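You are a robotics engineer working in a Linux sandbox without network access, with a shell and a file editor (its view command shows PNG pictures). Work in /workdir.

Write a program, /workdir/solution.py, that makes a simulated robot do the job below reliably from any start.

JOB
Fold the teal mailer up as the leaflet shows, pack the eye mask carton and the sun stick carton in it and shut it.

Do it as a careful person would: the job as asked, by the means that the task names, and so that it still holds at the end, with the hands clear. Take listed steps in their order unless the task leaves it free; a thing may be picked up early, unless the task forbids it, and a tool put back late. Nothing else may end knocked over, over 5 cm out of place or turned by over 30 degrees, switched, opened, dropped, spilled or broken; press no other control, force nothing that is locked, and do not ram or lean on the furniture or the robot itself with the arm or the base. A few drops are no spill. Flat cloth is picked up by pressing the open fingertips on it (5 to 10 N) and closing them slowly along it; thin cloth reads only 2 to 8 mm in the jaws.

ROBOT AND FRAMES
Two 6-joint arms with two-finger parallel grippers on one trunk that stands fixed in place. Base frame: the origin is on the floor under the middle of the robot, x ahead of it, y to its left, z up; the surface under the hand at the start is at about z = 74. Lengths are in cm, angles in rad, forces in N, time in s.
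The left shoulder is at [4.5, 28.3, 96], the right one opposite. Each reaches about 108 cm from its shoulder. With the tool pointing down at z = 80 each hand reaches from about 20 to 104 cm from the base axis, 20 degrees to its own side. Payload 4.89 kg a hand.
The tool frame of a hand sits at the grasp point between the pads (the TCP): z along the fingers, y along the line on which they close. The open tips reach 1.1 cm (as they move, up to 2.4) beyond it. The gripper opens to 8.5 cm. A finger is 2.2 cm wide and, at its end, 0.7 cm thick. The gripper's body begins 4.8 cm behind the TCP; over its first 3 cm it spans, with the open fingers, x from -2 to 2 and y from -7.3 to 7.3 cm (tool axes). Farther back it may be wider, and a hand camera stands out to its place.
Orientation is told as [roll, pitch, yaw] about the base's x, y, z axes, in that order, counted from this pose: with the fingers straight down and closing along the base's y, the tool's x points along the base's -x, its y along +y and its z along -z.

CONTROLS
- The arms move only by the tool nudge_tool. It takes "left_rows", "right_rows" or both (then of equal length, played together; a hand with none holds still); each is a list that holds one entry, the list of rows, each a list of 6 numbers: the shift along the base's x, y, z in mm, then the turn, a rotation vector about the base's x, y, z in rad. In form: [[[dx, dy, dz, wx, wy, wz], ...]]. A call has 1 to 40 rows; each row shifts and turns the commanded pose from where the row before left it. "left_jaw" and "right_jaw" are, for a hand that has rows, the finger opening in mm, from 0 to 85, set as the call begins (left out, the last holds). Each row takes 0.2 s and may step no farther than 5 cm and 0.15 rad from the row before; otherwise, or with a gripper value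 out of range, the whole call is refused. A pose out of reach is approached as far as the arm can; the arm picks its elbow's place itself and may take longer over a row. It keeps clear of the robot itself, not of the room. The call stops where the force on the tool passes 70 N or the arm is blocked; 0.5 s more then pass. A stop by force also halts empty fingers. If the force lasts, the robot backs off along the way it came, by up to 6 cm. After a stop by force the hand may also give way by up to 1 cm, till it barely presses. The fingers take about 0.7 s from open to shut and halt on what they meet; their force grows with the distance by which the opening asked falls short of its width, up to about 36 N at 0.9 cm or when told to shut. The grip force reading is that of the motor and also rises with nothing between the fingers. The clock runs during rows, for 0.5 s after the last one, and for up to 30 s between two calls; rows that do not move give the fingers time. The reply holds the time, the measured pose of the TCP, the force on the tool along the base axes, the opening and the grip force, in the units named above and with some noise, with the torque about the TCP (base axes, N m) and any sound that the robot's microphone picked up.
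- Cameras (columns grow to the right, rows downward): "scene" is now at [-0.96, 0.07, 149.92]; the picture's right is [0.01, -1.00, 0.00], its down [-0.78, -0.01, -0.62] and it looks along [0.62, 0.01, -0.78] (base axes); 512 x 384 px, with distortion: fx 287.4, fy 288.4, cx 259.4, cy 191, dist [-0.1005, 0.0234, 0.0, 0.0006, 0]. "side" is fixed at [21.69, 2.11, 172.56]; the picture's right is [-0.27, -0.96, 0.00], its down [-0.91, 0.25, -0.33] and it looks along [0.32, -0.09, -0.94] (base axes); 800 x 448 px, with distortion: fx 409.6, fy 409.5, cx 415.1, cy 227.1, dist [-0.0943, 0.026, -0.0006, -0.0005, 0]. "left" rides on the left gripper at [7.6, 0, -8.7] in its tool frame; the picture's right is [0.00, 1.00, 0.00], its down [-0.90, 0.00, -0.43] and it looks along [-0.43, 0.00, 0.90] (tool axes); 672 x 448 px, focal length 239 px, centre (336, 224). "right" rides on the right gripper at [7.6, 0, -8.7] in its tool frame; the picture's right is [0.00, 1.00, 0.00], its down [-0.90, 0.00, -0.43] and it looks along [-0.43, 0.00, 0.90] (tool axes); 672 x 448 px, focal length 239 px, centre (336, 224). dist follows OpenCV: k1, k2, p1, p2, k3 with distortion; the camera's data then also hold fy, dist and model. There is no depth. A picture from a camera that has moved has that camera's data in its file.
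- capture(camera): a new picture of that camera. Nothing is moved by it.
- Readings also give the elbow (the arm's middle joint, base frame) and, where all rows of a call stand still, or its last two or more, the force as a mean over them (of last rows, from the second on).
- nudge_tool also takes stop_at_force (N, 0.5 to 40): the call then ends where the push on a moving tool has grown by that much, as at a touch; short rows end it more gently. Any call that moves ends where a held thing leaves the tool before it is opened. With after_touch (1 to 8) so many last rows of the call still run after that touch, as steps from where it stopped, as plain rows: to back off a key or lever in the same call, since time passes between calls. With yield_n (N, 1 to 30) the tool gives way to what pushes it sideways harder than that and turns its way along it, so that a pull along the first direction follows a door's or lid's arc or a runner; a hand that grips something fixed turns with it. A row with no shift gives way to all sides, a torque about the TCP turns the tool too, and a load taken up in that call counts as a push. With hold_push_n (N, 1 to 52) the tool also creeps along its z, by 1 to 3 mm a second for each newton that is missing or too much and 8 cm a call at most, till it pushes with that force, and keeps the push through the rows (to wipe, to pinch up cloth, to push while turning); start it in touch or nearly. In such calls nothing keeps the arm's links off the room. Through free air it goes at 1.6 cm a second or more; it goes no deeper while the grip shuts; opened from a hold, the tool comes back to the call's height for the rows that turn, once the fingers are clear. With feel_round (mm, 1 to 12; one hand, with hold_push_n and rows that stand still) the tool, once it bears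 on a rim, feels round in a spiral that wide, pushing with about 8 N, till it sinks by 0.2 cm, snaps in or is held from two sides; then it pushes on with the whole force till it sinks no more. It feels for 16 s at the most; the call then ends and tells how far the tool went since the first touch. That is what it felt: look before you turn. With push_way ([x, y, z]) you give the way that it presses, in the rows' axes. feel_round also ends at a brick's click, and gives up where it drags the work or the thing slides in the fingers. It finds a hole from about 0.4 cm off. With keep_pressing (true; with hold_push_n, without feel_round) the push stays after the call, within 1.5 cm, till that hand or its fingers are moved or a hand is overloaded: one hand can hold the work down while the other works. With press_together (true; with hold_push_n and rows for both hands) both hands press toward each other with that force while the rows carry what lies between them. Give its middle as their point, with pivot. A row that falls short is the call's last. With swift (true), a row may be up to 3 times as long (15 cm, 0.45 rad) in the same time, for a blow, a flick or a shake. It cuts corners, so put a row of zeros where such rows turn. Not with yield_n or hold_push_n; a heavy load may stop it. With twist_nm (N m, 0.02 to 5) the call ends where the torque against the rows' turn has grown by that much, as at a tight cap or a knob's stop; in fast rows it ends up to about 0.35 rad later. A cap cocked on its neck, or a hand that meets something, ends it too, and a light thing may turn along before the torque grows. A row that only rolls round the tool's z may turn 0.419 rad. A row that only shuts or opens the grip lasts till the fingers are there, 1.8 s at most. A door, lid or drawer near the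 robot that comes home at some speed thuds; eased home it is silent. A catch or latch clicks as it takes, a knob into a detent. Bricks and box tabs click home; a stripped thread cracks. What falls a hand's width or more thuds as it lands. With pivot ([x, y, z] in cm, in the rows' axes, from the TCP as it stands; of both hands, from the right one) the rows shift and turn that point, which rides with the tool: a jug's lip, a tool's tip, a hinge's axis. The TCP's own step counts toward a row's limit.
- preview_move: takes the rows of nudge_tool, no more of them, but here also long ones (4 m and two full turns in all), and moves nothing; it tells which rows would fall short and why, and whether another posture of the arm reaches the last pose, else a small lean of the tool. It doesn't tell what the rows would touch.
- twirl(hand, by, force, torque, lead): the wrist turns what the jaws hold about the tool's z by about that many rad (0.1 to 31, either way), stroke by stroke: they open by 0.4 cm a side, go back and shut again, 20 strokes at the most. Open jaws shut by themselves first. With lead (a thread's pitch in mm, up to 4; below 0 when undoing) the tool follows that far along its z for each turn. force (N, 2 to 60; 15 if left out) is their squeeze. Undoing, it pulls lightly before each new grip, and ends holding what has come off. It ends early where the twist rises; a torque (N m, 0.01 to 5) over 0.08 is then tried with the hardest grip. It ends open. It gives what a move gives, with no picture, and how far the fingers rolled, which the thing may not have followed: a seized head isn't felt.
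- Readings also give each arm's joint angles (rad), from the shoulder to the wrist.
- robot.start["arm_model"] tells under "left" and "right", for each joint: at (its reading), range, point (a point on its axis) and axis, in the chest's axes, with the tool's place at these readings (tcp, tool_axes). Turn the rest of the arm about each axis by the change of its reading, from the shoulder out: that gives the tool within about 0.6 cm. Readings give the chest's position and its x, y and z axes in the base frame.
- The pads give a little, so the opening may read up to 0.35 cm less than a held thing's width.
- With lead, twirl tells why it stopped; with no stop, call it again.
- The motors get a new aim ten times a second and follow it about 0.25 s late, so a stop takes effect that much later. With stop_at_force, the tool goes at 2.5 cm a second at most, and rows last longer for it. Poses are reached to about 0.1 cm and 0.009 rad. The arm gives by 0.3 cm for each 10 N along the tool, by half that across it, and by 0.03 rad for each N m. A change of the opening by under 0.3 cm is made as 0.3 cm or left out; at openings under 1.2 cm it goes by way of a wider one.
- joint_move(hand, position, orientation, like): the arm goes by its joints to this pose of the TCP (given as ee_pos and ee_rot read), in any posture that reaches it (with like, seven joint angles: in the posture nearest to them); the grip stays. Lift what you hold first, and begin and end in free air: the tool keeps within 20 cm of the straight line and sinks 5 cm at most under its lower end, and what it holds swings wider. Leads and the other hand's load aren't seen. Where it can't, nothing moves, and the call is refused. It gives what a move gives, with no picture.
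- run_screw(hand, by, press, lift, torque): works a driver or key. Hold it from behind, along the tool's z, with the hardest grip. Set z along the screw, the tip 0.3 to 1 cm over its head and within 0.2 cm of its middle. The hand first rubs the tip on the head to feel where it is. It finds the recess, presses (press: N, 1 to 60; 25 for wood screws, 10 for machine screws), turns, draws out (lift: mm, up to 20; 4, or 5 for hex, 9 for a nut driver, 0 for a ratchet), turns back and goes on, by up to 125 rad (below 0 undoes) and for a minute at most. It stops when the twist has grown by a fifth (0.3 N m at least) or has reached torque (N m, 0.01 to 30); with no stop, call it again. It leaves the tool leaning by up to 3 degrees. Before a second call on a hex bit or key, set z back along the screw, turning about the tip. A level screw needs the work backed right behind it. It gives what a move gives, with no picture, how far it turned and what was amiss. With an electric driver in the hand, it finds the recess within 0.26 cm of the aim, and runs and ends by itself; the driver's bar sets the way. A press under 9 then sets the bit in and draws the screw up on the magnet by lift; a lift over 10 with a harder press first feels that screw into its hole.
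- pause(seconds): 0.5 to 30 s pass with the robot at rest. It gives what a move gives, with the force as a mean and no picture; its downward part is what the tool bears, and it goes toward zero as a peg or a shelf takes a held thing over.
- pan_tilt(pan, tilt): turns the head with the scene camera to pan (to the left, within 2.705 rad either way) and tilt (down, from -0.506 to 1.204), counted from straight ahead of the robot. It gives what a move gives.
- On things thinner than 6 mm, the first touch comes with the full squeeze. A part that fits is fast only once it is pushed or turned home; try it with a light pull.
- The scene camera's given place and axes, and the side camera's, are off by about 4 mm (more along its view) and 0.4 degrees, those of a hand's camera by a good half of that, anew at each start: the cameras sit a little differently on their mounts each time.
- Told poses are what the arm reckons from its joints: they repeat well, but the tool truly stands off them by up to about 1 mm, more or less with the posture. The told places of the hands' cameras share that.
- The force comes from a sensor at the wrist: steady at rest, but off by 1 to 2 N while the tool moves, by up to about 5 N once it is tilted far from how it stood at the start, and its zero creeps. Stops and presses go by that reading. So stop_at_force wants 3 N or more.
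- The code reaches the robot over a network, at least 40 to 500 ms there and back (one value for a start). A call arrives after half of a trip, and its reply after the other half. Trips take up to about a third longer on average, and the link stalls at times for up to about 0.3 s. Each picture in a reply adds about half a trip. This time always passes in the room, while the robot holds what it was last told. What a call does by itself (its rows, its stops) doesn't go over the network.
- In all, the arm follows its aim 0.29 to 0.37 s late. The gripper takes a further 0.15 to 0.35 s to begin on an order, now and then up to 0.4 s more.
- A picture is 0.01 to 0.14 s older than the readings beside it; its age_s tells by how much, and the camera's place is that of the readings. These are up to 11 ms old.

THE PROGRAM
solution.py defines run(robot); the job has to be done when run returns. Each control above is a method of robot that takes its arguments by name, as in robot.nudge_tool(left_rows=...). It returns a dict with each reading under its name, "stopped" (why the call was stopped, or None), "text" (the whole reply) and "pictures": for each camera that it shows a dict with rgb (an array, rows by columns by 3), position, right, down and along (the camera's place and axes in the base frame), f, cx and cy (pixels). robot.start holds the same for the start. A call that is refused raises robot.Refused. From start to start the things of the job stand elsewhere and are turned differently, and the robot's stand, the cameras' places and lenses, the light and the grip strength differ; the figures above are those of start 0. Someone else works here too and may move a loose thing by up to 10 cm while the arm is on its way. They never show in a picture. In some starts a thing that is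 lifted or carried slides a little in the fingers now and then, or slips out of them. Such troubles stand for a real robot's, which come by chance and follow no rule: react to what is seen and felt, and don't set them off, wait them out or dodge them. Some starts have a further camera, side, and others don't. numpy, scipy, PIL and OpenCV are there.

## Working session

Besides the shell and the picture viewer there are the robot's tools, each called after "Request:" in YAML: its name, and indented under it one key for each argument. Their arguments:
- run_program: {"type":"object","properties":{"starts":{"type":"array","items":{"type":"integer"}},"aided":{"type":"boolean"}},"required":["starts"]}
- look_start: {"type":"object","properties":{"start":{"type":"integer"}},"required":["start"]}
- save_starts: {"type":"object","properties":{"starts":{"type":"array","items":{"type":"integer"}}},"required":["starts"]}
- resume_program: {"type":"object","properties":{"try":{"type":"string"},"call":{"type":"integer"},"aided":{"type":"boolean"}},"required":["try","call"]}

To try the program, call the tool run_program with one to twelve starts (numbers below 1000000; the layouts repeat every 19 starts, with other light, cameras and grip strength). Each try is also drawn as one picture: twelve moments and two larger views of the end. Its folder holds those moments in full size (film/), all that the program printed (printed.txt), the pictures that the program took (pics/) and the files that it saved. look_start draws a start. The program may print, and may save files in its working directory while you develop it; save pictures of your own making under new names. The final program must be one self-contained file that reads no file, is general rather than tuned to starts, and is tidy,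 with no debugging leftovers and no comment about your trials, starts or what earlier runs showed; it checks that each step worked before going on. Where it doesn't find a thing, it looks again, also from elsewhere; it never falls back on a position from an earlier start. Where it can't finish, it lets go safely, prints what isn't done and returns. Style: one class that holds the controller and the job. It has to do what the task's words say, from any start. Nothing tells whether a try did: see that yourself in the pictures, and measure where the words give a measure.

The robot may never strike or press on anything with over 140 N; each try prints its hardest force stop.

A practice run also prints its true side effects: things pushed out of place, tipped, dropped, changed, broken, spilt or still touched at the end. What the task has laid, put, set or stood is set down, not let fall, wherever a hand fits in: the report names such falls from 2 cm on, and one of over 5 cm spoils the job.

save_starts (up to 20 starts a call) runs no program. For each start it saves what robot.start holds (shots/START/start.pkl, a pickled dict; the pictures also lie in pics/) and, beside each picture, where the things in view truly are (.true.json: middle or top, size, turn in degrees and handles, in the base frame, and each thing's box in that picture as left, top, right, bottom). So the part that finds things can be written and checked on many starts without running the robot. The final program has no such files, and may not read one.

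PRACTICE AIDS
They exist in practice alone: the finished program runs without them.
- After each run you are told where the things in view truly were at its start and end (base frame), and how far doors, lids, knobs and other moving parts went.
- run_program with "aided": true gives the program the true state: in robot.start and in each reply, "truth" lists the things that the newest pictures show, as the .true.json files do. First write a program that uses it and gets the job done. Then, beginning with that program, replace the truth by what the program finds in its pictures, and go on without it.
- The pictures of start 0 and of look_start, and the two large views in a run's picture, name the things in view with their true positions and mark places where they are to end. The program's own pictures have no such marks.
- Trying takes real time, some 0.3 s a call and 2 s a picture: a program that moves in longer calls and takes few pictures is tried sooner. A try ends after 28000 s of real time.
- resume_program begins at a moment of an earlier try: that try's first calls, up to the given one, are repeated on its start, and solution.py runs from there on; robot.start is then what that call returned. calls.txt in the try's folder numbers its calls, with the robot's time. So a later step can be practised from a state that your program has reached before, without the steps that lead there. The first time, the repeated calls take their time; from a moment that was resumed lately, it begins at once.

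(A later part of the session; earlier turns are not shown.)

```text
truly, at the end (base frame, cm): teal mailer middle [51.2, -19.4, 74.1], turned -92.0 degrees; eye mask carton middle [55.2, 30.0, 74.9], turned 0.0 degrees; teal mailer inside top [51.6, -19.4, 74.3], turned -92.0 degrees; sun stick carton middle [57.0, -57.5, 74.9], turned -48.0 degrees; pink rugby ball middle [72.5, 27.0, 79.6], turned 93.0 degrees; teal mailer back wall middle [59.1, -19.6, 74.1], turned to -0.0 degrees (shut 90.0, open 0.0); teal mailer right back ear middle [58.6, -30.7, 74.1], turned to 0.0 degrees (shut 90.0, open 0.0); teal mailer lid middle [66.7, -19.8, 74.1], turned to -0.0 degrees (shut 90.0, open 0.0); teal mailer right outer wall middle [50.9, -31.7, 74.1], turned to -0.0 degrees (shut 90.0, open 0.0); teal mailer right lid wing middle [66.5, -30.2, 74.1], turned to 0.0 degrees (shut 90.0, open 0.0); teal mailer right wall top middle [50.8, -35.0, 74.1], turned to -0.0 degrees (shut 90.0, open 0.0); teal mailer front wall middle [43.4, -19.2, 74.1], turned to 0.0 degrees (shut 90.0, open 0.0); teal mailer left back ear middle [59.2, -8.5, 74.1], turned to 0.0 degrees (shut 90.0, open 0.0); teal mailer right inner wall middle [50.7, -38.2, 74.1], turned to -0.0 degrees (shut 90.0, open 0.0); teal mailer right front ear middle [43.2, -30.3, 74.1], turned to -0.0 degrees (shut 90.0, open 0.0); teal mailer tuck flap middle [74.1, -20.0, 74.1], turned to -0.0 degrees (shut 90.0, open 0.0)
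truly, parts that move: teal mailer left inner wall turns from 90 (shut) to 0 (open) degrees: -0 at the start, -0 to -0 on the way, -0 at the end; teal mailer left back ear turns from 90 (shut) to 0 (open) degrees: 0 at the start, 0 to 0 on the way, 0 at the end; teal mailer left wall top turns from 90 (shut) to 0 (open) degrees: -0 at the start, -0 to -0 on the way, -0 at the end; teal mailer left lid wing turns from 90 (shut) to 0 (open) degrees: 0 at the start, 0 to 0 on the way, 0 at the end; teal mailer left outer wall turns from 90 (shut) to 0 (open) degrees: -0 at the start, -0 to -0 on the way, -0 at the end; teal mailer right inner wall turns from 90 (shut) to 0 (open) degrees: -0 at the start, -0 to -0 on the way, -0 at the end; teal mailer right wall top turns from 90 (shut) to 0 (open) degrees: -0 at the start, -0 to -0 on the way, -0 at the end; teal mailer left front ear turns from 90 (shut) to 0 (open) degrees: -0 at the start, -0 to -0 on the way, -0 at the end
Stopped: the eye mask carton could not be gripped. Not done: put the blank at the table's edge; raise the back wall; crease the front and back walls; fold the left ears in; fold the right ears in; rol

start 35: the program ran to its end; ended at 264 s after 118 calls; force stops 0; side effects: none; picture: runs/034_start35/film.png
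truly, at the start (base frame, cm): teal mailer middle [72.7, -27.8, 74.1], turned -26.0 degrees; eye mask carton middle [71.6, 14.6, 74.9], turned 73.0 degrees; teal mailer inside top [72.9, -27.4, 74.3], turned -26.0 degrees; sun stick carton middle [64.9, -45.6, 74.9], turned 39.0 degrees; teal mailer left front ear middle [59.3, -29.8, 74.1], turned to -0.0 degrees (shut 90.0, open 0.0); teal mailer left lid wing middle [70.2, -9.3, 74.1], turned to 0.0 degrees (shut 90.0, open 0.0); teal mailer left back ear middle [66.1, -16.0, 74.1], turned to 0.0 degrees (shut 90.0, open 0.0); teal mailer left inner wall middle [55.8, -19.5, 74.1], turned to -0.0 degrees (shut 90.0, open 0.0); teal mailer left wall top middle [58.7, -20.9, 74.1], turned to -0.0 degrees (shut 90.0, open 0.0); teal mailer left outer wall middle [61.7, -22.4, 74.1], turned to -0.0 degrees (shut 90.0, open 0.0); teal mailer front wall middle [69.3, -34.8, 74.1], turned to 0.0 degrees (shut 90.0, open 0.0); teal mailer tuck flap middle [82.8, -7.3, 74.1], turned to -0.0 degrees (shut 90.0, open 0.0); teal mailer lid middle [79.5, -13.8, 74.1], turned to -0.0 degrees (shut 90.0, open 0.0); teal mailer back wall middle [76.2, -20.7, 74.1], turned to -0.0 degrees (shut 90.0, open 0.0); teal mailer right front ear middle [79.3, -39.6, 74.1], turned to -0.0 degrees (shut 90.0, open 0.0)
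truly, at the end (base frame, cm): teal mailer middle [57.3, -12.8, 74.1], turned -23.0 degrees; eye mask carton middle [70.2, 29.5, 74.9], turned 180.0 degrees; teal mailer inside top [57.4, -12.4, 74.3], turned -23.0 degrees; sun stick carton middle [64.9, -45.6, 74.9], turned 39.0 degrees; teal mailer tuck flap middle [57.6, -12.1, 89.1], turned to 11.0 degrees (shut 90.0, open 0.0); teal mailer lid middle [59.2, -8.0, 83.3], turned to 61.5 degrees (shut 90.0, open 0.0); teal mailer left lid wing middle [49.6, -4.3, 83.1], turned to 8.9 degrees (shut 90.0, open 0.0); teal mailer right lid wing middle [68.8, -12.0, 83.3], turned to -0.1 degrees (shut 90.0, open 0.0); teal mailer right front ear middle [64.6, -24.0, 75.2], turned to 1.0 degrees (shut 90.0, open 0.0); teal mailer back wall middle [59.7, -7.0, 76.8], turned to 61.5 degrees (shut 90.0, open 0.0); teal mailer left back ear middle [49.3, -3.3, 76.9], turned to 16.0 degrees (shut 90.0, open 0.0); teal mailer front wall middle [54.3, -19.8, 75.2], turned to 21.0 degrees (shut 90.0, open 0.0); teal mailer right outer wall middle [68.6, -17.5, 74.2], turned to 0.5 degrees (shut 90.0, open 0.0); teal mailer right wall top middle [71.7, -18.8, 74.2], turned to -0.1 degrees (shut 90.0, open 0.0); teal mailer right back ear middle [69.9, -11.3, 76.6], turned to -0.8 degrees (shut 90.0, open 0.0); teal mailer right inner wall middle [74.6, -20.0, 74.2], turned to -0.2 degrees (shut 90.0, open 0.0)
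truly, parts that move: teal mailer left front ear turns from 90 (shut) to 0 (open) degrees: -0 at the start, -6.1 to 0.8 on the way, 0.7 at the end; teal mailer left lid wing turns from 90 (shut) to 0 (open) degrees: 0 at the start, 0 to 25.9 on the way, 8.9 at the end; teal mailer left back ear turns from 90 (shut) to 0 (open) degrees: 0 at the start, -5.8 to 33.5 on the way, 16 at the end; teal mailer left inner wall turns from 90 (shut) to 0 (open) degrees: -0 at the start, -0.1 to 1.4 on the way, 0.9 at the end; teal mailer left wall top turns from 90 (shut) to 0 (open) degrees: -0 at the start, -1.3 to 1 on the way, 0.8 at the end; teal mailer left outer wall turns from 90 (shut) to 0 (open) degrees: -0 at the start, -2.4 to 0.4 on the way, -0.4 at the end; teal mailer front wall turns from 90 (shut) to 0 (open) degrees: 0 at the start, -0.7 to 137.7 on the way, 21 at the end; teal mailer tuck flap turns from 90 (shut) to 0 (open) degrees: -0 at the start, -0 to 24.4 on the way, 11 at the end
Stopped: the fold does not look as it should. Not done: fold the left ears in; fold the right ears in; roll the side walls in; fold the wings and the tuck flap; pack the eye mask carton; pack the sun

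start 36: the program ran to its end; ended at 520 s after 239 calls; force stops 0; side effects: none; picture: runs/034_start36/film.png
truly, at the start (base frame, cm): teal mailer middle [69.3, -3.0, 74.1], turned -104.0 degrees; eye mask carton middle [71.0, 24.7, 74.9], turned -160.0 degrees; teal mailer inside top [69.7, -3.1, 74.3], turned -104.0 degrees; sun stick carton middle [73.3, -31.7, 74.9], turned -47.0 degrees; teal mailer right inner wall middle [64.7, -21.2, 74.1], turned to -0.0 degrees (shut 90.0, open 0.0); teal mailer right wall top middle [65.5, -18.1, 74.1], turned to -0.0 degrees (shut 90.0, open 0.0); teal mailer right outer wall middle [66.3, -15.0, 74.1], turned to -0.0 degrees (shut 90.0, open 0.0); teal mailer left front ear middle [64.6, 9.6, 74.1], turned to -0.0 degrees (shut 90.0, open 0.0); teal mailer right back ear middle [74.0, -15.7, 74.1], turned to 0.0 degrees (shut 90.0, open 0.0); teal mailer right lid wing middle [81.8, -16.9, 74.1], turned to 0.0 degrees (shut 90.0, open 0.0); teal mailer right front ear middle [59.1, -11.9, 74.1], turned to -0.0 degrees (shut 90.0, open 0.0); teal mailer left inner wall middle [73.9, 15.2, 74.1], turned to -0.0 degrees (shut 90.0, open 0.0); teal mailer left wall top middle [73.2, 12.1, 74.1], turned to -0.0 degrees (shut 90.0, open 0.0); teal mailer left outer wall middle [72.4, 8.9, 74.1], turned to -0.0 degrees (shut 90.0, open 0.0); teal mailer front wall middle [61.7, -1.1, 74.1], turned to 0.0 degrees (shut 90.0, open 0.0); teal mailer back wall middle [76.9, -5.0, 74.1], turned to -0.0 degrees (shut 90.0, open 0.0)
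truly, at the end (base frame, cm): teal mailer middle [62.5, 0.1, 74.1], turned -90.0 degrees; eye mask carton middle [62.4, 0.4, 75.2], turned 91.0 degrees; teal mailer inside top [62.9, 0.1, 74.3], turned -90.0 degrees; sun stick carton middle [62.5, -0.5, 77.0], turned -90.0 degrees; teal mailer left wall top middle [62.5, 9.1, 80.1], turned to 84.6 degrees (shut 90.0, open 0.0); teal mailer right wall top middle [62.6, -8.9, 80.1], turned to 84.3 degrees (shut 90.0, open 0.0); teal mailer left lid wing middle [62.6, 8.1, 77.7], turned to 97.0 degrees (shut 90.0, open 0.0); teal mailer right lid wing middle [62.7, -7.8, 77.7], turned to 97.6 degrees (shut 90.0, open 0.0); teal mailer left outer wall middle [62.5, 9.5, 77.1], turned to 89.5 degrees (shut 90.0, open 0.0); teal mailer right outer wall middle [62.6, -9.2, 77.1], turned to 89.5 degrees (shut 90.0, open 0.0); teal mailer left back ear middle [65.2, 9.2, 76.9], turned to 89.4 degrees (shut 90.0, open 0.0); teal mailer right back ear middle [65.3, -8.9, 76.9], turned to 89.4 degrees (shut 90.0, open 0.0); teal mailer left inner wall middle [62.5, 8.8, 77.2], turned to 94.7 degrees (shut 90.0, open 0.0); teal mailer right inner wall middle [62.6, -8.5, 77.3], turned to 95.0 degrees (shut 90.0, open 0.0); teal mailer left front ear middle [59.7, 9.1, 77.0], turned to 89.4 degrees (shut 90.0, open 0.0); teal mailer right front ear middle [59.8, -8.9, 77.0], turned to 89.4 degrees (shut 90.0, open 0.0)
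truly, parts that move: teal mailer right inner wall turns from 90 (shut) to 0 (open) degrees: -0 at the start, -0 to 108 on the way, 95 at the end; teal mailer right wall top turns from 90 (shut) to 0 (open) degrees: -0 at the start, -0 to 97.9 on the way, 84.3 at the end; teal mailer right outer wall turns from 90 (shut) to 0 (open) degrees: -0 at the start, -0 to 90.3 on the way, 89.5 at the end; teal mailer left front ear turns from 90 (shut) to 0 (open) degrees: -0 at the start, -7.2 to 148.2 on the way, 89.4 at the end; teal mailer right back ear turns from 90 (shut) to 0 (open) degrees: 0 at the start, -8.4 to 147.3 on the way, 89.4 at the end; teal mailer right lid wing turns from 90 (shut) to 0 (open) degrees: 0 at the start, 0 to 165 on the way, 97.6 at the end; teal mailer right front ear turns from 90 (shut) to 0 (open) degrees: -0 at the start, -7.2 to 145.2 on the way, 89.4 at the end; teal mailer left inner wall turns from 90 (shut) to 0 (open) degrees: -0 at the start, -0.3 to 108.9 on the way, 94.7 at the end
The mailer is folded, packed and shut.

start 24: the program ran to its end; ended at 552 s after 238 calls; force stops 0; side effects: none; picture: runs/034_start24/film.png
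truly, at the start (base frame, cm): teal mailer middle [75.2, 5.3, 74.1], turned -147.0 degrees; eye mask carton middle [64.4, 45.2, 74.9], turned 180.0 degrees; teal mailer inside top [75.5, 4.9, 74.3], turned -147.0 degrees; sun stick carton middle [63.7, -21.8, 74.9], turned 166.0 degrees; pink rugby ball middle [87.5, 42.0, 79.6], turned 93.0 degrees; teal mailer right back ear middle [70.2, -7.3, 74.1], turned to 0.0 degrees (shut 90.0, open 0.0); teal mailer right inner wall middle [59.6, -5.1, 74.1], turned to -0.0 degrees (shut 90.0, open 0.0); teal mailer right lid wing middle [75.2, -13.4, 74.1], turned to 0.0 degrees (shut 90.0, open 0.0); teal mailer right wall top middle [62.2, -3.3, 74.1], turned to -0.0 degrees (shut 90.0, open 0.0); teal mailer left front ear middle [80.3, 17.8, 74.1], turned to -0.0 degrees (shut 90.0, open 0.0); teal mailer right outer wall middle [65.0, -1.5, 74.1], turned to -0.0 degrees (shut 90.0, open 0.0); teal mailer front wall middle [70.9, 11.8, 74.1], turned to 0.0 degrees (shut 90.0, open 0.0); teal mailer right front ear middle [61.7, 5.6, 74.1], turned to -0.0 degrees (shut 90.0, open 0.0); teal mailer back wall middle [79.6, -1.3, 74.1], turned to -0.0 degrees (shut 90.0, open 0.0); teal mailer lid middle [83.8, -7.7, 74.1], turned to -0.0 degrees (shut 90.0, open 0.0); teal mailer tuck flap middle [87.8, -13.8, 74.1], turned to -0.0 degrees (shut 90.0, open 0.0)
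truly, at the end (base frame, cm): teal mailer middle [64.7, -0.5, 74.1], turned -88.0 degrees; eye mask carton middle [64.2, -0.1, 75.2], turned 94.0 degrees; teal mailer inside top [65.1, -0.5, 74.3], turned -88.0 degrees; sun stick carton middle [64.4, -1.3, 77.0], turned -87.0 degrees; teal mailer right lid wing middle [64.7, -8.4, 81.1], turned to 97.9 degrees (shut 90.0, open 0.0); teal mailer left lid wing middle [64.0, 7.4, 81.1], turned to 96.2 degrees (shut 90.0, open 0.0); teal mailer right wall top middle [65.1, -9.5, 80.1], turned to 85.1 degrees (shut 90.0, open 0.0); teal mailer left wall top middle [64.3, 8.5, 80.0], turned to 91.7 degrees (shut 90.0, open 0.0); teal mailer tuck flap middle [59.2, -0.8, 85.3], turned to 42.2 degrees (shut 90.0, open 0.0); teal mailer lid middle [65.6, -0.5, 82.8], turned to 53.2 degrees (shut 90.0, open 0.0); teal mailer right outer wall middle [65.1, -9.9, 77.1], turned to 89.6 degrees (shut 90.0, open 0.0); teal mailer right inner wall middle [65.0, -9.2, 77.2], turned to 94.2 degrees (shut 90.0, open 0.0); teal mailer left outer wall middle [64.3, 8.8, 77.1], turned to 89.5 degrees (shut 90.0, open 0.0); teal mailer left back ear middle [67.0, 8.6, 76.9], turned to 89.4 degrees (shut 90.0, open 0.0); teal mailer left inner wall middle [64.3, 8.1, 77.2], turned to 87.6 degrees (shut 90.0, open 0.0); teal mailer right back ear middle [67.8, -9.4, 76.9], turned to 89.4 degrees (shut 90.0, open 0.0)
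truly, parts that move: teal mailer right back ear turns from 90 (shut) to 0 (open) degrees: 0 at the start, -6.9 to 144.4 on the way, 89.4 at the end; teal mailer right inner wall turns from 90 (shut) to 0 (open) degrees: -0 at the start, -0 to 108.2 on the way, 94.2 at the end; teal mailer right lid wing turns from 90 (shut) to 0 (open) degrees: 0 at the start, 0 to 165.8 on the way, 97.9 at the end; teal mailer right wall top turns from 90 (shut) to 0 (open) degrees: -0 at the start, -0 to 95.5 on the way, 85.1 at the end; teal mailer left front ear turns from 90 (shut) to 0 (open) degrees: -0 at the start, -8 to 149.8 on the way, 89.4 at the end; teal mailer right outer wall turns from 90 (shut) to 0 (open) degrees: -0 at the start, -0 to 90.3 on the way, 89.6 at the end; teal mailer front wall turns from 90 (shut) to 0 (open) degrees: 0 at the start, 0 to 138.7 on the way, 90.9 at the end; teal mailer right front ear turns from 90 (shut) to 0 (open) degrees: -0 at the start, -8 to 148.3 on the way, 89.4 at the end
Stopped: the fold does not look as it should. Not done: shut the lid

start 34: the program ran to its end; ended at 497 s after 205 calls; force stops 0; side effects: none; picture: runs/034_start34/film.png
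truly, at the start (base frame, cm): teal mailer middle [69.0, -10.8, 74.1], turned -95.0 degrees; eye mask carton middle [69.5, 27.0, 74.9], turned -154.0 degrees; teal mailer inside top [69.4, -10.8, 74.3], turned -95.0 degrees; sun stick carton middle [75.8, -37.8, 74.9], turned -8.0 degrees; pink rugby ball middle [87.5, 27.0, 79.6], turned 93.0 degrees; teal mailer left inner wall middle [70.7, 7.9, 74.1], turned to -0.0 degrees (shut 90.0, open 0.0); teal mailer left wall top middle [70.4, 4.7, 74.1], turned to -0.0 degrees (shut 90.0, open 0.0); teal mailer left front ear middle [62.3, 1.0, 74.1], turned to -0.0 degrees (shut 90.0, open 0.0); teal mailer left outer wall middle [70.1, 1.5, 74.1], turned to -0.0 degrees (shut 90.0, open 0.0); teal mailer left back ear middle [77.7, -0.4, 74.1], turned to 0.0 degrees (shut 90.0, open 0.0); teal mailer left lid wing middle [85.4, -1.9, 74.1], turned to 0.0 degrees (shut 90.0, open 0.0); teal mailer front wall middle [61.2, -10.1, 74.1], turned to 0.0 degrees (shut 90.0, open 0.0)
truly, at the end (base frame, cm): teal mailer middle [62.6, 0.0, 74.1], turned -89.0 degrees; eye mask carton middle [62.3, 0.1, 75.2], turned 91.0 degrees; teal mailer inside top [63.0, 0.0, 74.3], turned -89.0 degrees; sun stick carton middle [62.5, -0.6, 77.0], turned 91.0 degrees; teal mailer left wall top middle [62.4, 9.0, 80.0], turned to 94.6 degrees (shut 90.0, open 0.0); teal mailer right wall top middle [62.8, -9.1, 80.1], turned to 85.5 degrees (shut 90.0, open 0.0); teal mailer left lid wing middle [62.6, 7.8, 77.7], turned to 98.7 degrees (shut 90.0, open 0.0); teal mailer left outer wall middle [62.4, 9.3, 77.1], turned to 89.6 degrees (shut 90.0, open 0.0); teal mailer right lid wing middle [62.9, -8.0, 77.7], turned to 96.9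 degrees (shut 90.0, open 0.0); teal mailer left back ear middle [65.1, 9.0, 76.9], turned to 89.4 degrees (shut 90.0, open 0.0); teal mailer right outer wall middle [62.8, -9.4, 77.1], turned to 89.5 degrees (shut 90.0, open 0.0); teal mailer left inner wall middle [62.4, 8.6, 77.1], turned to 84.7 degrees (shut 90.0, open 0.0); teal mailer right inner wall middle [62.8, -8.7, 77.2], turned to 93.8 degrees (shut 90.0, open 0.0); teal mailer right back ear middle [65.5, -9.0, 76.9], turned to 89.4 degrees (shut 90.0, open 0.0); teal mailer left front ear middle [59.6, 8.9, 77.0], turned to 89.4 degrees (shut 90.0, open 0.0); teal mailer right front ear middle [60.0, -9.1, 77.0], turned to 89.4 degrees (shut 90.0, open 0.0)
truly, parts that move: teal mailer left inner wall turns from 90 (shut) to 0 (open) degrees: -0 at the start, -0.3 to 109 on the way, 84.7 at the end; teal mailer left wall top turns from 90 (shut) to 0 (open) degrees: -0 at the start, -0.7 to 99 on the way, 94.6 at the end; teal mailer left front ear turns from 90 (shut) to 0 (open) degrees: -0 at the start, -6.8 to 147.3 on the way, 89.4 at the end; teal mailer left outer wall turns from 90 (shut) to 0 (open) degrees: -0 at the start, -0.1 to 90.3 on the way, 89.6 at the end; teal mailer left back ear turns from 90 (shut) to 0 (open) degrees: 0 at the start, -7.8 to 147 on the way, 89.4 at the end; teal mailer left lid wing turns from 90 (shut) to 0 (open) degrees: 0 at the start, 0 to 166.7 on the way, 98.7 at the end; teal mailer front wall turns from 90 (shut) to 0 (open) degrees: 0 at the start, 0 to 138.1 on the way, 89.1 at the end; teal mailer right front ear turns from 90 (shut) to 0 (open) degrees: -0 at the start, -6.8 to 146.9 on the way, 89.4 at the end
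The mailer is folded, packed and shut.
```

```bash
cd /workdir; ls; cat mk.sh; cat devsol.py; wc -l p1.py p2.py p3.py p4.py dev.py; ls runs | tail -20
```

```text
__pycache__
c1.py
c2.py
c3.py
c4.py
c5.py
c6.py
c7.py
c8.py
c9.py
core.py
dev.py
devsol.py
e1.py
f.sh
kin.py
l
lall.sh
lib0.py
lib1.py
lrun.py
lsim.py
mailer.py
mk.sh
mock.py
mont.py
p1.py
p2.py
p3.py
p4.py
pics
pv.py
pvs.py
runs
shots
solution.py
start0
steps.py
t1.py
t2.py
t3.py
t4.py
t5.py
t6.py
t7.py
tab.py
tab2.py
v
vis.py
cd /workdir; cat p1.py p2.py p3.py p4.py > mailer.py
import sys; sys.path.insert(0,'/workdir')
import dev
def run(robot): dev.real(robot)
  271 p1.py
  172 p2.py
  229 p3.py
  348 p4.py
   75 dev.py
 1095 total
029_start0
029_start11
029_start12
029_start14
029_start3
029_start9
030_start3
031_start3
032_start3
033_start3
034_start19
034_start22
034_start24
034_start27
034_start28
034_start31
034_start32
034_start34
034_start35
034_start36
```

```bash
cd /workdir; cat p1.py; cat dev.py
```

```text
"""Folds the flat teal mailer as the leaflet shows, packs both cartons in it and shuts it.

Lengths are in cm and angles in degrees. Most places are told in the mailer's own frame: the origin
is on the table under the middle of its floor, X points to its right and Y towards its lid. Hands
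and sides are numbered -1 (left) and 1 (right).
"""
import contextlib
import math
import re

import cv2
import numpy as np
from scipy.linalg import block_diag
from scipy.ndimage import map_coordinates
from scipy.optimize import least_squares
from scipy.spatial.transform import Rotation

X, Y, Z = np.eye(3)
HANDS = {-1: 'left', 1: 'right'}
DOWN = np.diag([-1., 1., -1.])      # the tool's axes at zero roll, pitch and yaw
TIP = 2.4                           # how far the shut fingertips reach beyond the TCP
CELL = .5                           # the table map's grid ...
GRID = np.stack(np.meshgrid(np.arange(10, 135, CELL), np.arange(-95, 95, CELL), indexing='ij'), -1)

# Panel: its parent, a point on its crease, the crease's axis and its outline in the flat blank.
# A panel of the right side has a mirror image on the left; one in the middle is told by its half.
MIDDLE_PANELS = {
    'floor': (None, (0, 0), X, [(9.3, -4.9), (9.3, 4.9)]),
    'front': ('floor', (0, -4.9), -X, [(9, -10.82), (9, -4.9)]),
    'back': ('floor', (0, 4.9), X, [(9, 4.9), (9, 10.82)]),
    'lid': ('back', (0, 10.82), X, [(8.2, 10.82), (8.2, 20.27)]),
    'tuck': ('lid', (0, 20.27), X, [(7.8, 20.27), (7.8, 23.5), (7.2, 24.9), (5.8, 25.52)])}
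SIDE_PANELS = {
    'front ear': ('front', (8.98, 0), -Y, [(9, -5.3), (13.5, -5.3), (13.5, -9), (11, -10.6), (9, -10.6)]),
    'back ear': ('back', (8.98, 0), -Y, [(9, 5.3), (13.5, 5.3), (13.5, 9), (11, 10.6), (9, 10.6)]),
    'outer wall': ('floor', (9.32, 0), -Y, [(9.32, -5.05), (15.23, -5.05), (15.23, 5.05), (9.32, 5.05)]),
    'wall top': ('outer wall', (15.23, 0), -Y, [(15.23, -4.65), (15.9, -4.65), (15.9, 4.65), (15.23, 4.65)]),
    'inner wall': ('wall top', (15.9, 0), -Y, [(15.9, -4.6), (21.62, -4.35), (21.62, 4.35), (15.9, 4.6)]),
    'wing': ('lid', (8.2, 0), -Y, [(8.2, 11.15), (10, 11.65), (12, 13.5), (13.2, 15.2), (13.2, 17.5),
                                   (11.5, 18.8), (8.2, 19.7)])}
CORNER = np.array([13.5, 5.05, 0])      # the inner corner between a side wall and an ear
INSET = 1.5                             # the floor's middle lies this far from the table's edge for folding
RUN_UP = 7                              # the length of the last push to that place
# Carton: its colour, length and width. Both are 1.8 high; they are packed in this order.
CARTONS = {'eye mask carton': ('green', 11.5, 5.2), 'sun stick carton': ('orange', 9.5, 3.)}


def sin(angle):
    return math.sin(math.radians(angle))


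def cos(angle):
    return math.cos(math.radians(angle))


def wrap(angle, period=360):
    return (angle + period / 2) % period - period / 2


def unit(vector):
    return np.asarray(vector, float) / np.linalg.norm(vector)


def turn(axis, angle):
    return cv2.Rodrigues(unit(axis) * math.radians(angle))[0]


def blend(a, b, share):
    return Rotation.from_rotvec(Rotation.from_matrix(b @ a.T).as_rotvec() * share).as_matrix() @ a


def lean(tilt, toward, camera):
    """A tool whose wrist leans by tilt toward one azimuth (0 is +X, 90 is +Y), its camera at another."""
    return turn([-sin(toward), cos(toward), 0], tilt) @ turn(Z, camera + 180) @ DOWN


def side(k, azimuth):
    """An azimuth of the right side, mirrored for the left."""
    return azimuth if k > 0 else 180 - azimuth


def bulge(tool, normal):
    """How far the shut fingertips stand out from their middle along a normal."""
    return 1.1 * abs(tool[:, 0] @ normal) + .7 * abs(tool[:, 1] @ normal)


def touching(point, tool, normal=Z, gap=0.):
    """The pose in which the shut fingertips touch a face at a point."""
    return np.array(point, float) + normal * (bulge(tool, normal) + gap), tool


def opened(point, tool, width):
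    """The pose that has a point midway between the fingertips of open jaws, which reach less far."""
    return np.array(point, float) + tool[:, 2] * (5.72 - math.sqrt(5.75 ** 2 - (width / 2 - .55) ** 2)), tool


def levering(edge, normal, tool, depth, gap=0.):
    """The pose in which the shut fingers bear on a flap's face, reaching by depth past its edge."""
    fingers = tool[:, 2]
    across = fingers @ normal
    if across > 0:
        return touching(edge + fingers * depth, tool, unit(normal - fingers * across), .15 + gap)
    return touching(edge + unit(fingers - normal * across) * depth, tool, normal, .15 + gap)


def panels(folds):
    """The mailer's panels as polygons in its frame, folded by the angles given under their names."""
    flat = {name: (parent, point, axis, half + [(-x, y) for x, y in half[::-1]])
            for name, (parent, point, axis, half) in MIDDLE_PANELS.items()}
    for k, hand in HANDS.items():
        for name, (parent, point, axis, outline) in SIDE_PANELS.items():
            flat[f'{hand} {name}'] = (parent if parent in MIDDLE_PANELS else f'{hand} {parent}',
                                      (k * point[0], 0), k * axis, [(k * x, y) for x, y in outline])
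    frames, polygons = {None: (np.eye(3), .15 * Z)}, []
    for name, (parent, point, axis, outline) in flat.items():
        axes, origin = frames[parent]
        folded = axes @ turn(axis, folds.get(name, 0))
        origin = origin + (axes - folded)[:, :2] @ point
        frames[name] = folded, origin
        polygons.append(origin + np.array(outline) @ folded[:, :2].T)
    return polygons


def along_outline(polygon, spacing):
    """Points along a polygon's edges, as weights of its corners."""
    corners = np.eye(len(polygon))
    return np.vstack([np.linspace(corners[i - 1], corners[i], endpoint=False,
                                  num=math.ceil(np.linalg.norm(polygon[i] - polygon[i - 1]) / spacing))
                      for i in range(len(polygon))])


def placed(points, poses):
    """Points of the mailer's frame in the base frame, for poses (x, y, table height, yaw)."""
    poses = np.asarray(poses, float)[..., None, :]
    c, s = np.cos(np.radians(poses[..., 3])), np.sin(np.radians(poses[..., 3]))
    x, y, z = np.asarray(points, float).T
    return poses[..., :3] + np.stack([c * x - s * y, s * x + c * y, z + 0 * c], -1)


def distance_to(mask):
    return cv2.distanceTransform((~mask).astype(np.uint8), cv2.DIST_L2, cv2.DIST_MASK_PRECISE)


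def sample(image, pixels, outside=0):
    """An image's values at (column, row) places."""
    column, row = np.moveaxis(np.rint(pixels).astype(int), -1, 0)
    inside = (column >= 0) & (column < image.shape[1]) & (row >= 0) & (row < image.shape[0])
    return np.where(inside, image[row * inside, column * inside], outside)


def on_map(layer, points):
    """A layer of the table map at places in the base frame."""
    return sample(layer, (np.asarray(points)[..., 1::-1] - GRID[0, 0, ::-1]) / CELL)


class MailerPacker:
    def __init__(self, robot):
        self.robot = robot
        self.reading = robot.start
        self.aim = {k: self.measured(k) for k in HANDS}
        self.pose = np.array([0, 0, 74., -90])      # the mailer: x, y, table height, yaw
        self.folds = {}                             # its creases' angles
        self.wood = {k: np.array([.22, -.26]) for k in HANDS}
        self.camera_error = {k: np.zeros(3) for k in HANDS}
        self.edge = self.table = self.clutter = None
        self.cartons = {}                           # where each was last seen: x, y, yaw
        self.carrying = None
        self.clicks = 0

    # ---- Moving ----

    def measured(self, k):
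        hand = HANDS[k]
        return (np.array(self.reading[hand + '_ee_pos'], float),
                Rotation.from_euler('xyz', self.reading[hand + '_ee_rot']).as_matrix() @ DOWN)

    def to_base(self, tip, tool):
        """The TCP's pose for a pose of the shut fingertips in the mailer's frame."""
        axes = turn(Z, self.pose[3])
        return self.pose[:3] + axes @ (np.array(tip, float) - tool[:, 2] * TIP), axes @ tool

    def to_mailer(self, tcp, tool):
        axes = turn(Z, self.pose[3])
        return axes.T @ (tcp + tool[:, 2] * TIP - self.pose[:3]), axes.T @ tool

    def width(self, k):
        return self.reading[HANDS[k] + '_width']

    def load(self, k):
        """The force with which this hand presses down."""
        return self.reading[HANDS[k] + '_force'][2]

    @staticmethod
    def coordinates(k, tcp, tool):
        """A pose as its place, its lean and its roll, the roll within the range of this wrist."""
        tilt = np.cross(-Z, tool[:, 2]) / np.sinc(math.acos(np.clip(-tool[2, 2], -1, 1)) / math.pi)
        camera = cv2.Rodrigues(-tilt)[0] @ tool[:, 0]
        roll = 20 * k + wrap(math.degrees(math.atan2(-camera[1], -camera[0])) - 20 * k)
        return np.r_[tcp, tilt, math.radians(roll)]

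    def rows(self, paths, step, swing):
        """Each hand's poses row by row along its path, and the number of the leg that each row is on."""
        poses, legs = {k: [self.aim[k]] for k in paths}, []
        for leg in range(max(map(len, paths.values()))):
            ends = {k: (self.coordinates(k, *poses[k][-1]), self.coordinates(k, *path[min(leg, len(path) - 1)]))
                    for k, path in paths.items()}
            count = math.ceil(max(max(np.linalg.norm((b - a)[:3]) / step, 1.05 * np.linalg.norm((b - a)[3:]) / swing, 1)
                                  for a, b in ends.values()))
            legs += [leg] * count
            for k, (a, b) in ends.items():
                poses[k] += [(q[:3], cv2.Rodrigues(q[3:6])[0] @ turn(Z, math.degrees(q[6])) @ DOWN)
                             for q in np.linspace(a, b, count + 1)[1:]]
        return poses, legs

    def move(self, paths, jaws=None, step=4.5, swing=.13):
        """Leads the hands together through their lists of TCP poses, by step cm or swing rad a row."""
        poses, legs = self.rows(paths, step, swing)
        for first in range(0, len(legs), 40):
            order = {HANDS[k] + '_jaw': 10 * width for k, width in (jaws or {}).items()}
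            for k, path in poses.items():
                order[HANDS[k] + '_rows'] = [[
                    np.r_[10 * (b[0] - a[0]), Rotation.from_matrix(b[1] @ a[1].T).as_rotvec()].tolist()
                    for a, b in zip(path[first:], path[first + 1:first + 41])]]
            self.reading = self.robot.nudge_tool(**order)
            text, stop = self.reading['text'], self.reading['stopped']
            self.clicks += 'click' in text
            short = [k for k in paths if f'{HANDS[k]} hand out of reach' in text]
            if not stop and not short:
                self.aim.update({k: path[:first + 41][-1] for k, path in poses.items()})
                continue
            rest = {k: [self.aim[k]] for k in HANDS if stop}
            self.aim.update({k: self.measured(k) for k in (HANDS if stop else paths)})
            if stop and ('held thing' not in stop or self.carrying):
                raise RuntimeError(stop)
            # A flap that slides off open fingers is reported as lost, too. A pose out of reach is left out.
            leg = legs[first + int(re.search(r'row (\d+)', stop or text)[1]) - 1]
            for k, path in paths.items():
                rest[k] = path[leg + 1:] or [self.aim[k]] if k in short else path[leg:] or path[-1:]
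            if any(leg + 1 < len(path) or k not in short for k, path in paths.items()):
                self.move(rest, jaws, step, swing)
            return

    def go(self, k, *path, jaw=None, **pace):
        """Leads one hand through fingertip poses in the mailer's frame."""
        self.move({k: [self.to_base(*pose) for pose in path]}, None if jaw is None else {k: jaw}, **pace)

    def go_both(self, left, right, jaws=None, **pace):
        self.move({k: [self.to_base(*pose) for pose in path] for k, path in ((-1, left), (1, right))}, jaws, **pace)

    def here(self, k):
        return self.to_mailer(*self.aim[k])

    def shift(self, k, *steps, **pace):
        tip, tool = self.here(k)
        self.go(k, *[(tip + offset, tool) for offset in np.cumsum(steps, axis=0)], **pace)

    def jaw(self, k, width):
        self.move({k: [self.aim[k]] * 4}, {k: width})

    def wait(self, seconds):
        self.reading = self.robot.pause(seconds=seconds)

    def withdraw(self, places):
        """Lifts the hands straight up, then takes them to these places (x, y, height above the table)."""
        paths = {}
        for k, (x, y, height) in places.items():
            tcp, tool = self.aim[k]
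            paths[k] = [(np.r_[tcp[:2], max(tcp[2], self.pose[2] + 16)], tool),
                        (np.array([x, y, self.pose[2] + height]), DOWN)]
        self.move(paths, {k: 0 for k in places})

"""Debug subclass: logs estimates against the truth, saves views and state."""
import pickle, time, sys, os
from mailer import *
import mailer
from lib1 import SHORT
np.set_printoptions(precision=2,suppress=True,linewidth=220)
NAME={'teal mailer '+a:b for a,b in [('front wall','front'),('back wall','back'),('lid','lid'),('tuck flap','tuck')]}
for h in('left','right'):
    NAME.update({f'teal mailer {h} {a}':f'{h} {b}' for a,b in [('outer wall',)*2,('wall top',)*2,('inner wall',)*2,('front ear',)*2,('back ear',)*2,('lid wing','wing')]})
AB={v:SHORT[k] for k,v in NAME.items()}
class Spy:
    def __init__(s,r): s.r=r; s.start=r.start; s.Refused=r.Refused; s.T={}; s.n=0; s.pics=[]; s.fmax={'left':0,'right':0}; s.note(r.start)
    def note(s,x):
        for t in x.get('truth',[]) or []: s.T[t['name']]=t
        for h in s.fmax:
            if h+'_force' in x: s.fmax[h]=max(s.fmax[h],np.linalg.norm(x[h+'_force']))
        if x.get('stopped'): print('   call',s.n,'STOP',x['stopped'][:110])
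        for l in x.get('text','').split('\n'):
            if any(w in l for w in('heard','reach','short','clear of')): print('   call',s.n,l[:150])
        return x
    def __getattr__(s,n):
        def f(**k):
            s.n+=1; x=s.note(getattr(s.r,n)(**k))
            if n=='capture': s.pics.append((k['camera'],x['pictures'][k['camera']]))
            return x
        return f
class Dev(MailerPacker):
    quiet=False
    def __init__(s,r): s.raw=r; super().__init__(Spy(r)); s.looks=0
    def truth(s):
        T=s.robot.T; m=T.get('teal mailer')
        return (np.r_[m['centre'][:2],74,m['yaw']],{v:T[k]['now'] for k,v in NAME.items() if k in T}) if m else (None,{})
    def log(s,*a): print('[%d t%.0f]'%(s.robot.n,s.reading['clock']),*a)
    def state(s): return {k:v for k,v in s.__dict__.items() if k not in('robot','raw','reading')}
    def locate(s,views,folds,*a):
        before=s.pose.copy(); ok=super().locate(views,folds,*a); p,A=s.truth(); s.looks+=1
        if not s.quiet: pickle.dump(dict(pics=s.robot.pics[-2:],before=before,asked=folds,pose=s.pose,folds=s.folds,truth=(p,A),T=s.robot.T,err=s.camera_error,wood=s.wood,call=s.robot.n),open('look%02d.pkl'%s.looks,'wb'))
        e='' if p is None else 'err %.2f %.2f %.1f'%(*(s.pose-p)[:2],wrap((s.pose-p)[3]))
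        s.log('locate',int(ok),'mis %.2f'%s.mis,'(%.1f %.1f %.2f %.1f)'%tuple(s.pose),e,' '.join('%s=%.0f'%(AB[k],v)+('/%.0f'%A[k] if k in A else '') for k,v in s.folds.items() if a and k in a[0]))
        return ok
    def fit_mailer(s,*a):
        r=super().fit_mailer(*a); s.mis=r[2]; return r
    def calibrate(s,views):
        ok=super().calibrate(views); p,_=s.truth(); s.log('calibrate',ok,s.camera_error[-1],s.camera_error[1],'pose',s.pose,'' if p is None else s.pose-p); return ok
    def find_edge(s,*a):
        ok=super().find_edge(*a); s.log('edge',ok,'%.2f %.2f'%(s.edge[0],math.degrees(s.edge[1]))); return ok
    def stroke(s,c,path):
        ok=super().stroke(c,path); s.log('stroke',ok,path[0],'->',path[-1]); return ok
    def pick_up(s,name):
        k=super().pick_up(name); s.log('picked',name,k,s.cartons[name],'w',s.width(k)); return k
    def set_aside(s,name,sw):
        super().set_aside(name,sw); s.log('aside',name,s.cartons[name])
    def is_packed(s,name,views):
        ok=super().is_packed(name,views); s.log('packed',name,ok,np.array(s.robot.T.get(name,{}).get('centre',0))); return ok
    def steps(s):
        def wrapit(i,name,f):
            def g():
                try: f()
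                finally:
                    s.log('== %d'%i,name,'Fmax %.0f %.0f'%tuple(s.robot.fmax.values())); s.robot.fmax={'left':0,'right':0}
                    if type(s.raw).__name__=='Sim': s.raw.report()
                if not s.quiet: pickle.dump((s.state(),s.raw.state() if type(s.raw).__name__=='Sim' else None),open('state%d.pkl'%i,'wb'))
            return name,g
        return [wrapit(i,*x) for i,x in enumerate(super().steps())][s.first:s.last]
    first=0; last=99; lenient=False
def run(robot,state=None,first=0,last=99,lenient=False):
    Dev.lenient=lenient; b=Dev(robot); b.first=first; b.last=last
    if state: b.__dict__.update(pickle.load(open(state,'rb'))[0]); b.first=first; b.last=last
    b.run(); return b
def real(robot,**k):
    import contextlib,traceback
    with open('log.txt','w',buffering=1) as f, contextlib.redirect_stdout(f):
        try: run(robot,**k)
        except Exception: traceback.print_exc(file=f)
    print(open('log.txt').read().strip().split('\n')[-1][:200])
```

```bash
cd /workdir; cat p2.py
```

```text
    # ---- Seeing ----

    def view(self, k):
        """A picture of this hand's camera, its pixels sorted by their hue beside the table's."""
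        picture = self.robot.capture(camera=HANDS[k])['pictures'][HANDS[k]]
        rgb = cv2.GaussianBlur(picture['rgb'].astype(np.float32), (0, 0), .7) + 4
        hue, light = np.log(rgb[..., ::2] / rgb[..., 1:2]), rgb[..., 1]
        warm = (hue[..., 0] > .08) & (hue[..., 1] < -.12) & (light > 55)
        if warm.mean() > .03:
            self.wood[k] = np.median(hue[warm], axis=0)
        red, blue = np.moveaxis(hue - self.wood[k], -1, 0)
        teal = (red < -.58) & (blue > .1) & (blue < .45) & (light > 26)
        teal |= (red < -.34) & (blue > .07) & (light > 26) & (distance_to(teal) < 2.5)       # its blurred border
        hidden = ~teal & (light < 58)       # the grippers are black
        lit = ~teal & ~hidden
        return dict(eye=picture['position'] + self.camera_error[k], focus=picture['f'],
                    axes=np.array([picture['right'], picture['down'], picture['along']]),
                    centre=np.array([picture['cx'], picture['cy']]), teal=teal, hidden=hidden,
                    wood=lit & (np.hypot(red, blue) < .11),
                    green=lit & (red < -.27) & (red > -.56) & (red + blue < -.12),
                    orange=lit & (red > -.2) & (blue < -.14),
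                    white=lit & (light > 185) & (red < -.13) & (blue > .06))

    def views(self):
        return [self.view(k) for k in HANDS]

    @staticmethod
    def project(view, points):
        seen = (points - view['eye']) @ view['axes'].T
        return view['centre'] + view['focus'] * seen[..., :2] / np.maximum(seen[..., 2:], 1)

    @staticmethod
    def unproject(view, pixels, z):
        rays = np.c_[(pixels - view['centre']) / view['focus'], np.ones(len(pixels))] @ view['axes']
        return view['eye'] + rays * (z - view['eye'][2]) / np.minimum(rays[:, 2:], -.05)

    def map_table(self, views):
        """Maps the table's top and the things on it, and finds its front edge."""
        ground = np.dstack([GRID, np.full(GRID.shape[:2], self.pose[2])])
        pixels = [self.project(view, ground) for view in views]
        wood, teal = (np.any([sample(view[kind], at) for view, at in zip(views, pixels)], axis=0)
                      for kind in ('wood', 'teal'))
        wood = cv2.morphologyEx(wood.astype(np.uint8), cv2.MORPH_OPEN, np.ones((5, 5)))
        count, labels, stats, _ = cv2.connectedComponentsWithStats(wood | teal)
        if count < 2 or stats[1:, 4].max() * CELL ** 2 < 2000:
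            return False
        wood *= labels == 1 + stats[1:, 4].argmax()
        self.table = cv2.fillConvexPoly(0 * wood, cv2.convexHull(cv2.findNonZero(wood)), 1) > 0
        self.clutter = self.table & (wood == 0)
        self.edge = np.array([np.median(GRID[wood.argmax(axis=0)[wood.any(axis=0)], 0, 0]), 0])
        return self.find_edge(views, 8)

    def find_edge(self, views, within):
        """Fits the table's front edge as (x at y = 0, slope). The pictures' tops face the robot."""
        points = []
        for view in views:
            rows, columns = view['wood'].argmax(axis=0), np.arange(view['wood'].shape[1])
            clear = (rows > 3) & (distance_to(view['teal'])[rows, columns] > 6)
            points.append(self.unproject(view, np.c_[columns, rows - 1][clear], self.pose[2]))
        x, y, _ = np.vstack(points).T
        near = abs(x - self.edge[0] - self.edge[1] * y) < within
        if near.sum() < 200:
            return False
        self.edge = least_squares(lambda line: (line[0] + line[1] * y - x)[near], self.edge,
                                  loss='cauchy', f_scale=.3).x
        return True

    def find_carton(self, name, views):
        """A carton's place on the table as x, y and the yaw of its length, from the view nearest to it."""
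        colour, length, width = CARTONS[name]
        found = []
        for view in views:
            coloured = cv2.morphologyEx(view[colour].astype(np.uint8), cv2.MORPH_OPEN, np.ones((3, 3))) > 0
            body = (coloured | view['white'] & (distance_to(coloured) < 9)).astype(np.uint8)
            body = cv2.morphologyEx(body, cv2.MORPH_CLOSE, np.ones((5, 5)))
            in_sight = distance_to(np.pad(view['hidden'][1:-1, 1:-1], 1, constant_values=True)) > 3
            for contour in cv2.findContours(body, cv2.RETR_EXTERNAL, cv2.CHAIN_APPROX_NONE)[0]:
                outline = self.unproject(view, contour[:, 0], self.pose[2] + .9)[:, :2]
                middle, (long, short), yaw = cv2.minAreaRect(outline.astype(np.float32))
                if long < short:
                    long, short, yaw = short, long, yaw + 90
                slant = np.linalg.norm(middle - view['eye'][:2]) / (view['eye'][2] - self.pose[2])
                whole = np.mean(sample(in_sight, contour[:, 0])) > .9
                if whole and slant < 1.4 and on_map(self.table, middle) \
                        and -1 < long - length < 1.2 + 2 * slant and -1.3 < short - width < 1.2 + 2 * slant:
                    found.append((slant, *middle, yaw))
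        if found:
            self.cartons[name] = np.array(min(found)[1:])
        return bool(found)

    def search_mailer(self, views, folds, span, spin):
        """The rough pose, within span cm and spin degrees of the last, that covers most teal."""
        offsets, yaws = np.arange(-span, span + 1, 2.5), np.arange(-spin, spin + 1, 10)
        poses = self.pose + np.stack(np.meshgrid(offsets, offsets, [0], yaws), -1).reshape(-1, 4)
        poses = poses[on_map(self.table, poses) > 0]
        points = np.vstack([np.vstack([p.mean(axis=0), .3 * p.mean(axis=0) + .7 * along_outline(p, 6) @ p])
                            for p in panels(folds)])
        score = sum(sample(2 * view['teal'] + view['hidden'] - 1, self.project(view, placed(points, poses))).sum(1)
                    for view in views)
        return poses[score.argmax()]

    def fit_mailer(self, views, pose, folds, loose=()):
        """Fits the mailer's outline to the teal. Gives the pose, the folds and the share that misfits."""
        def unpack(values):
            return np.r_[values[:2], pose[2], values[2]], {**folds, **dict(zip(loose, values[3:]))}

        def outline(values):
            where, angles = unpack(values)
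            polygons = panels(angles)
            return [placed(p, where) for p in polygons], placed(weights @ np.vstack(polygons), where)

        def misfit(values):
            points = outline(values)[1]
            gaps = [map_coordinates(gap, self.project(view, points[use]).T[::-1], order=1, mode='nearest')
                    * ((points[use] - view['eye']) @ view['axes'][2]) / view['focus']
                    for view, gap, use in zip(views, distances, used)]
            return np.concatenate([*gaps, (values - first)[3:] / 200])

        weights = block_diag(*[along_outline(p, .7) for p in panels({})])
        distances = [distance_to(view['teal']) - distance_to(~view['teal'] & ~view['hidden']) for view in views]
        first = values = np.array([*pose[[0, 1, 3]], *(folds.get(name, 0) for name in loose)], float)
        for scale in (2, 1, .5, .25, .15):
            polygons, points = outline(values)
            used = []
            for view in views:
                shape = np.zeros(view['teal'].shape, np.uint8)
                for polygon in polygons:
                    cv2.fillPoly(shape, [np.rint(self.project(view, polygon)).astype(np.int32)], 1)
                shape = cv2.morphologyEx(shape, cv2.MORPH_CLOSE, np.ones((7, 7)))
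                rim = (distance_to(shape == 0) < 2.1) & (distance_to(view['hidden']) > 2)
                used.append(sample(rim, self.project(view, points)) > 0)
            if sum(map(np.sum, used)) < 40:
                return pose, folds, 1.
            values = least_squares(misfit, values, loss='cauchy', f_scale=scale, diff_step=1e-4, max_nfev=12).x
        return *unpack(values), np.mean(abs(misfit(values)) > 1.1)

    def locate(self, views, folds, loose=(), span=12, spin=30):
        """Updates the mailer's pose and the loose creases' angles if it is seen to be folded about like this."""
        fit = self.fit_mailer(views, self.pose, folds, loose)
        if fit[2] > .12:
            found = self.fit_mailer(views, self.search_mailer(views, folds, span, spin), folds, loose)
            fit = min(fit, found, key=lambda result: result[2])
        if fit[2] < .25:
            self.pose, self.folds = fit[:2]
        return fit[2] < .25

    def look_over_table(self):
        """Yields the views of both hands from one place after another, high over the table."""
        for x, y in ((58, 24), (70, 14), (48, 42)):
            self.withdraw({k: (x, -k * y, 44) for k in HANDS})
            yield self.views()

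    def look_at_mailer(self):
        self.withdraw({k: (self.pose[0] + 3.6, self.pose[1] - 17 * k, 30) for k in HANDS})
        views = self.views()
        for name in CARTONS:
            self.find_carton(name, views)
        return views

    def survey(self):
        """Finds the table, the flat blank and the cartons; all else on the table is clutter."""
        for views in self.look_over_table():
            if not self.map_table(views):
                continue
            self.pose[:2] = GRID[self.table].mean(axis=0)
            if self.locate(views, {}, (), 55, 180) and all([self.find_carton(name, views) for name in CARTONS]):
                own = self.sweep([self.pose]) | np.any([self.carton_gap(name, GRID) < 1.5 for name in CARTONS], axis=0)
                clutter = self.clutter & (distance_to(own) * CELL > 1.5) & (distance_to(~self.table) * CELL > 2)
                self.clutter = cv2.morphologyEx(clutter.astype(np.uint8), cv2.MORPH_OPEN, np.ones((3, 3))) > 0
                return
        raise RuntimeError('the table, the flat mailer and both cartons could not be found')
```

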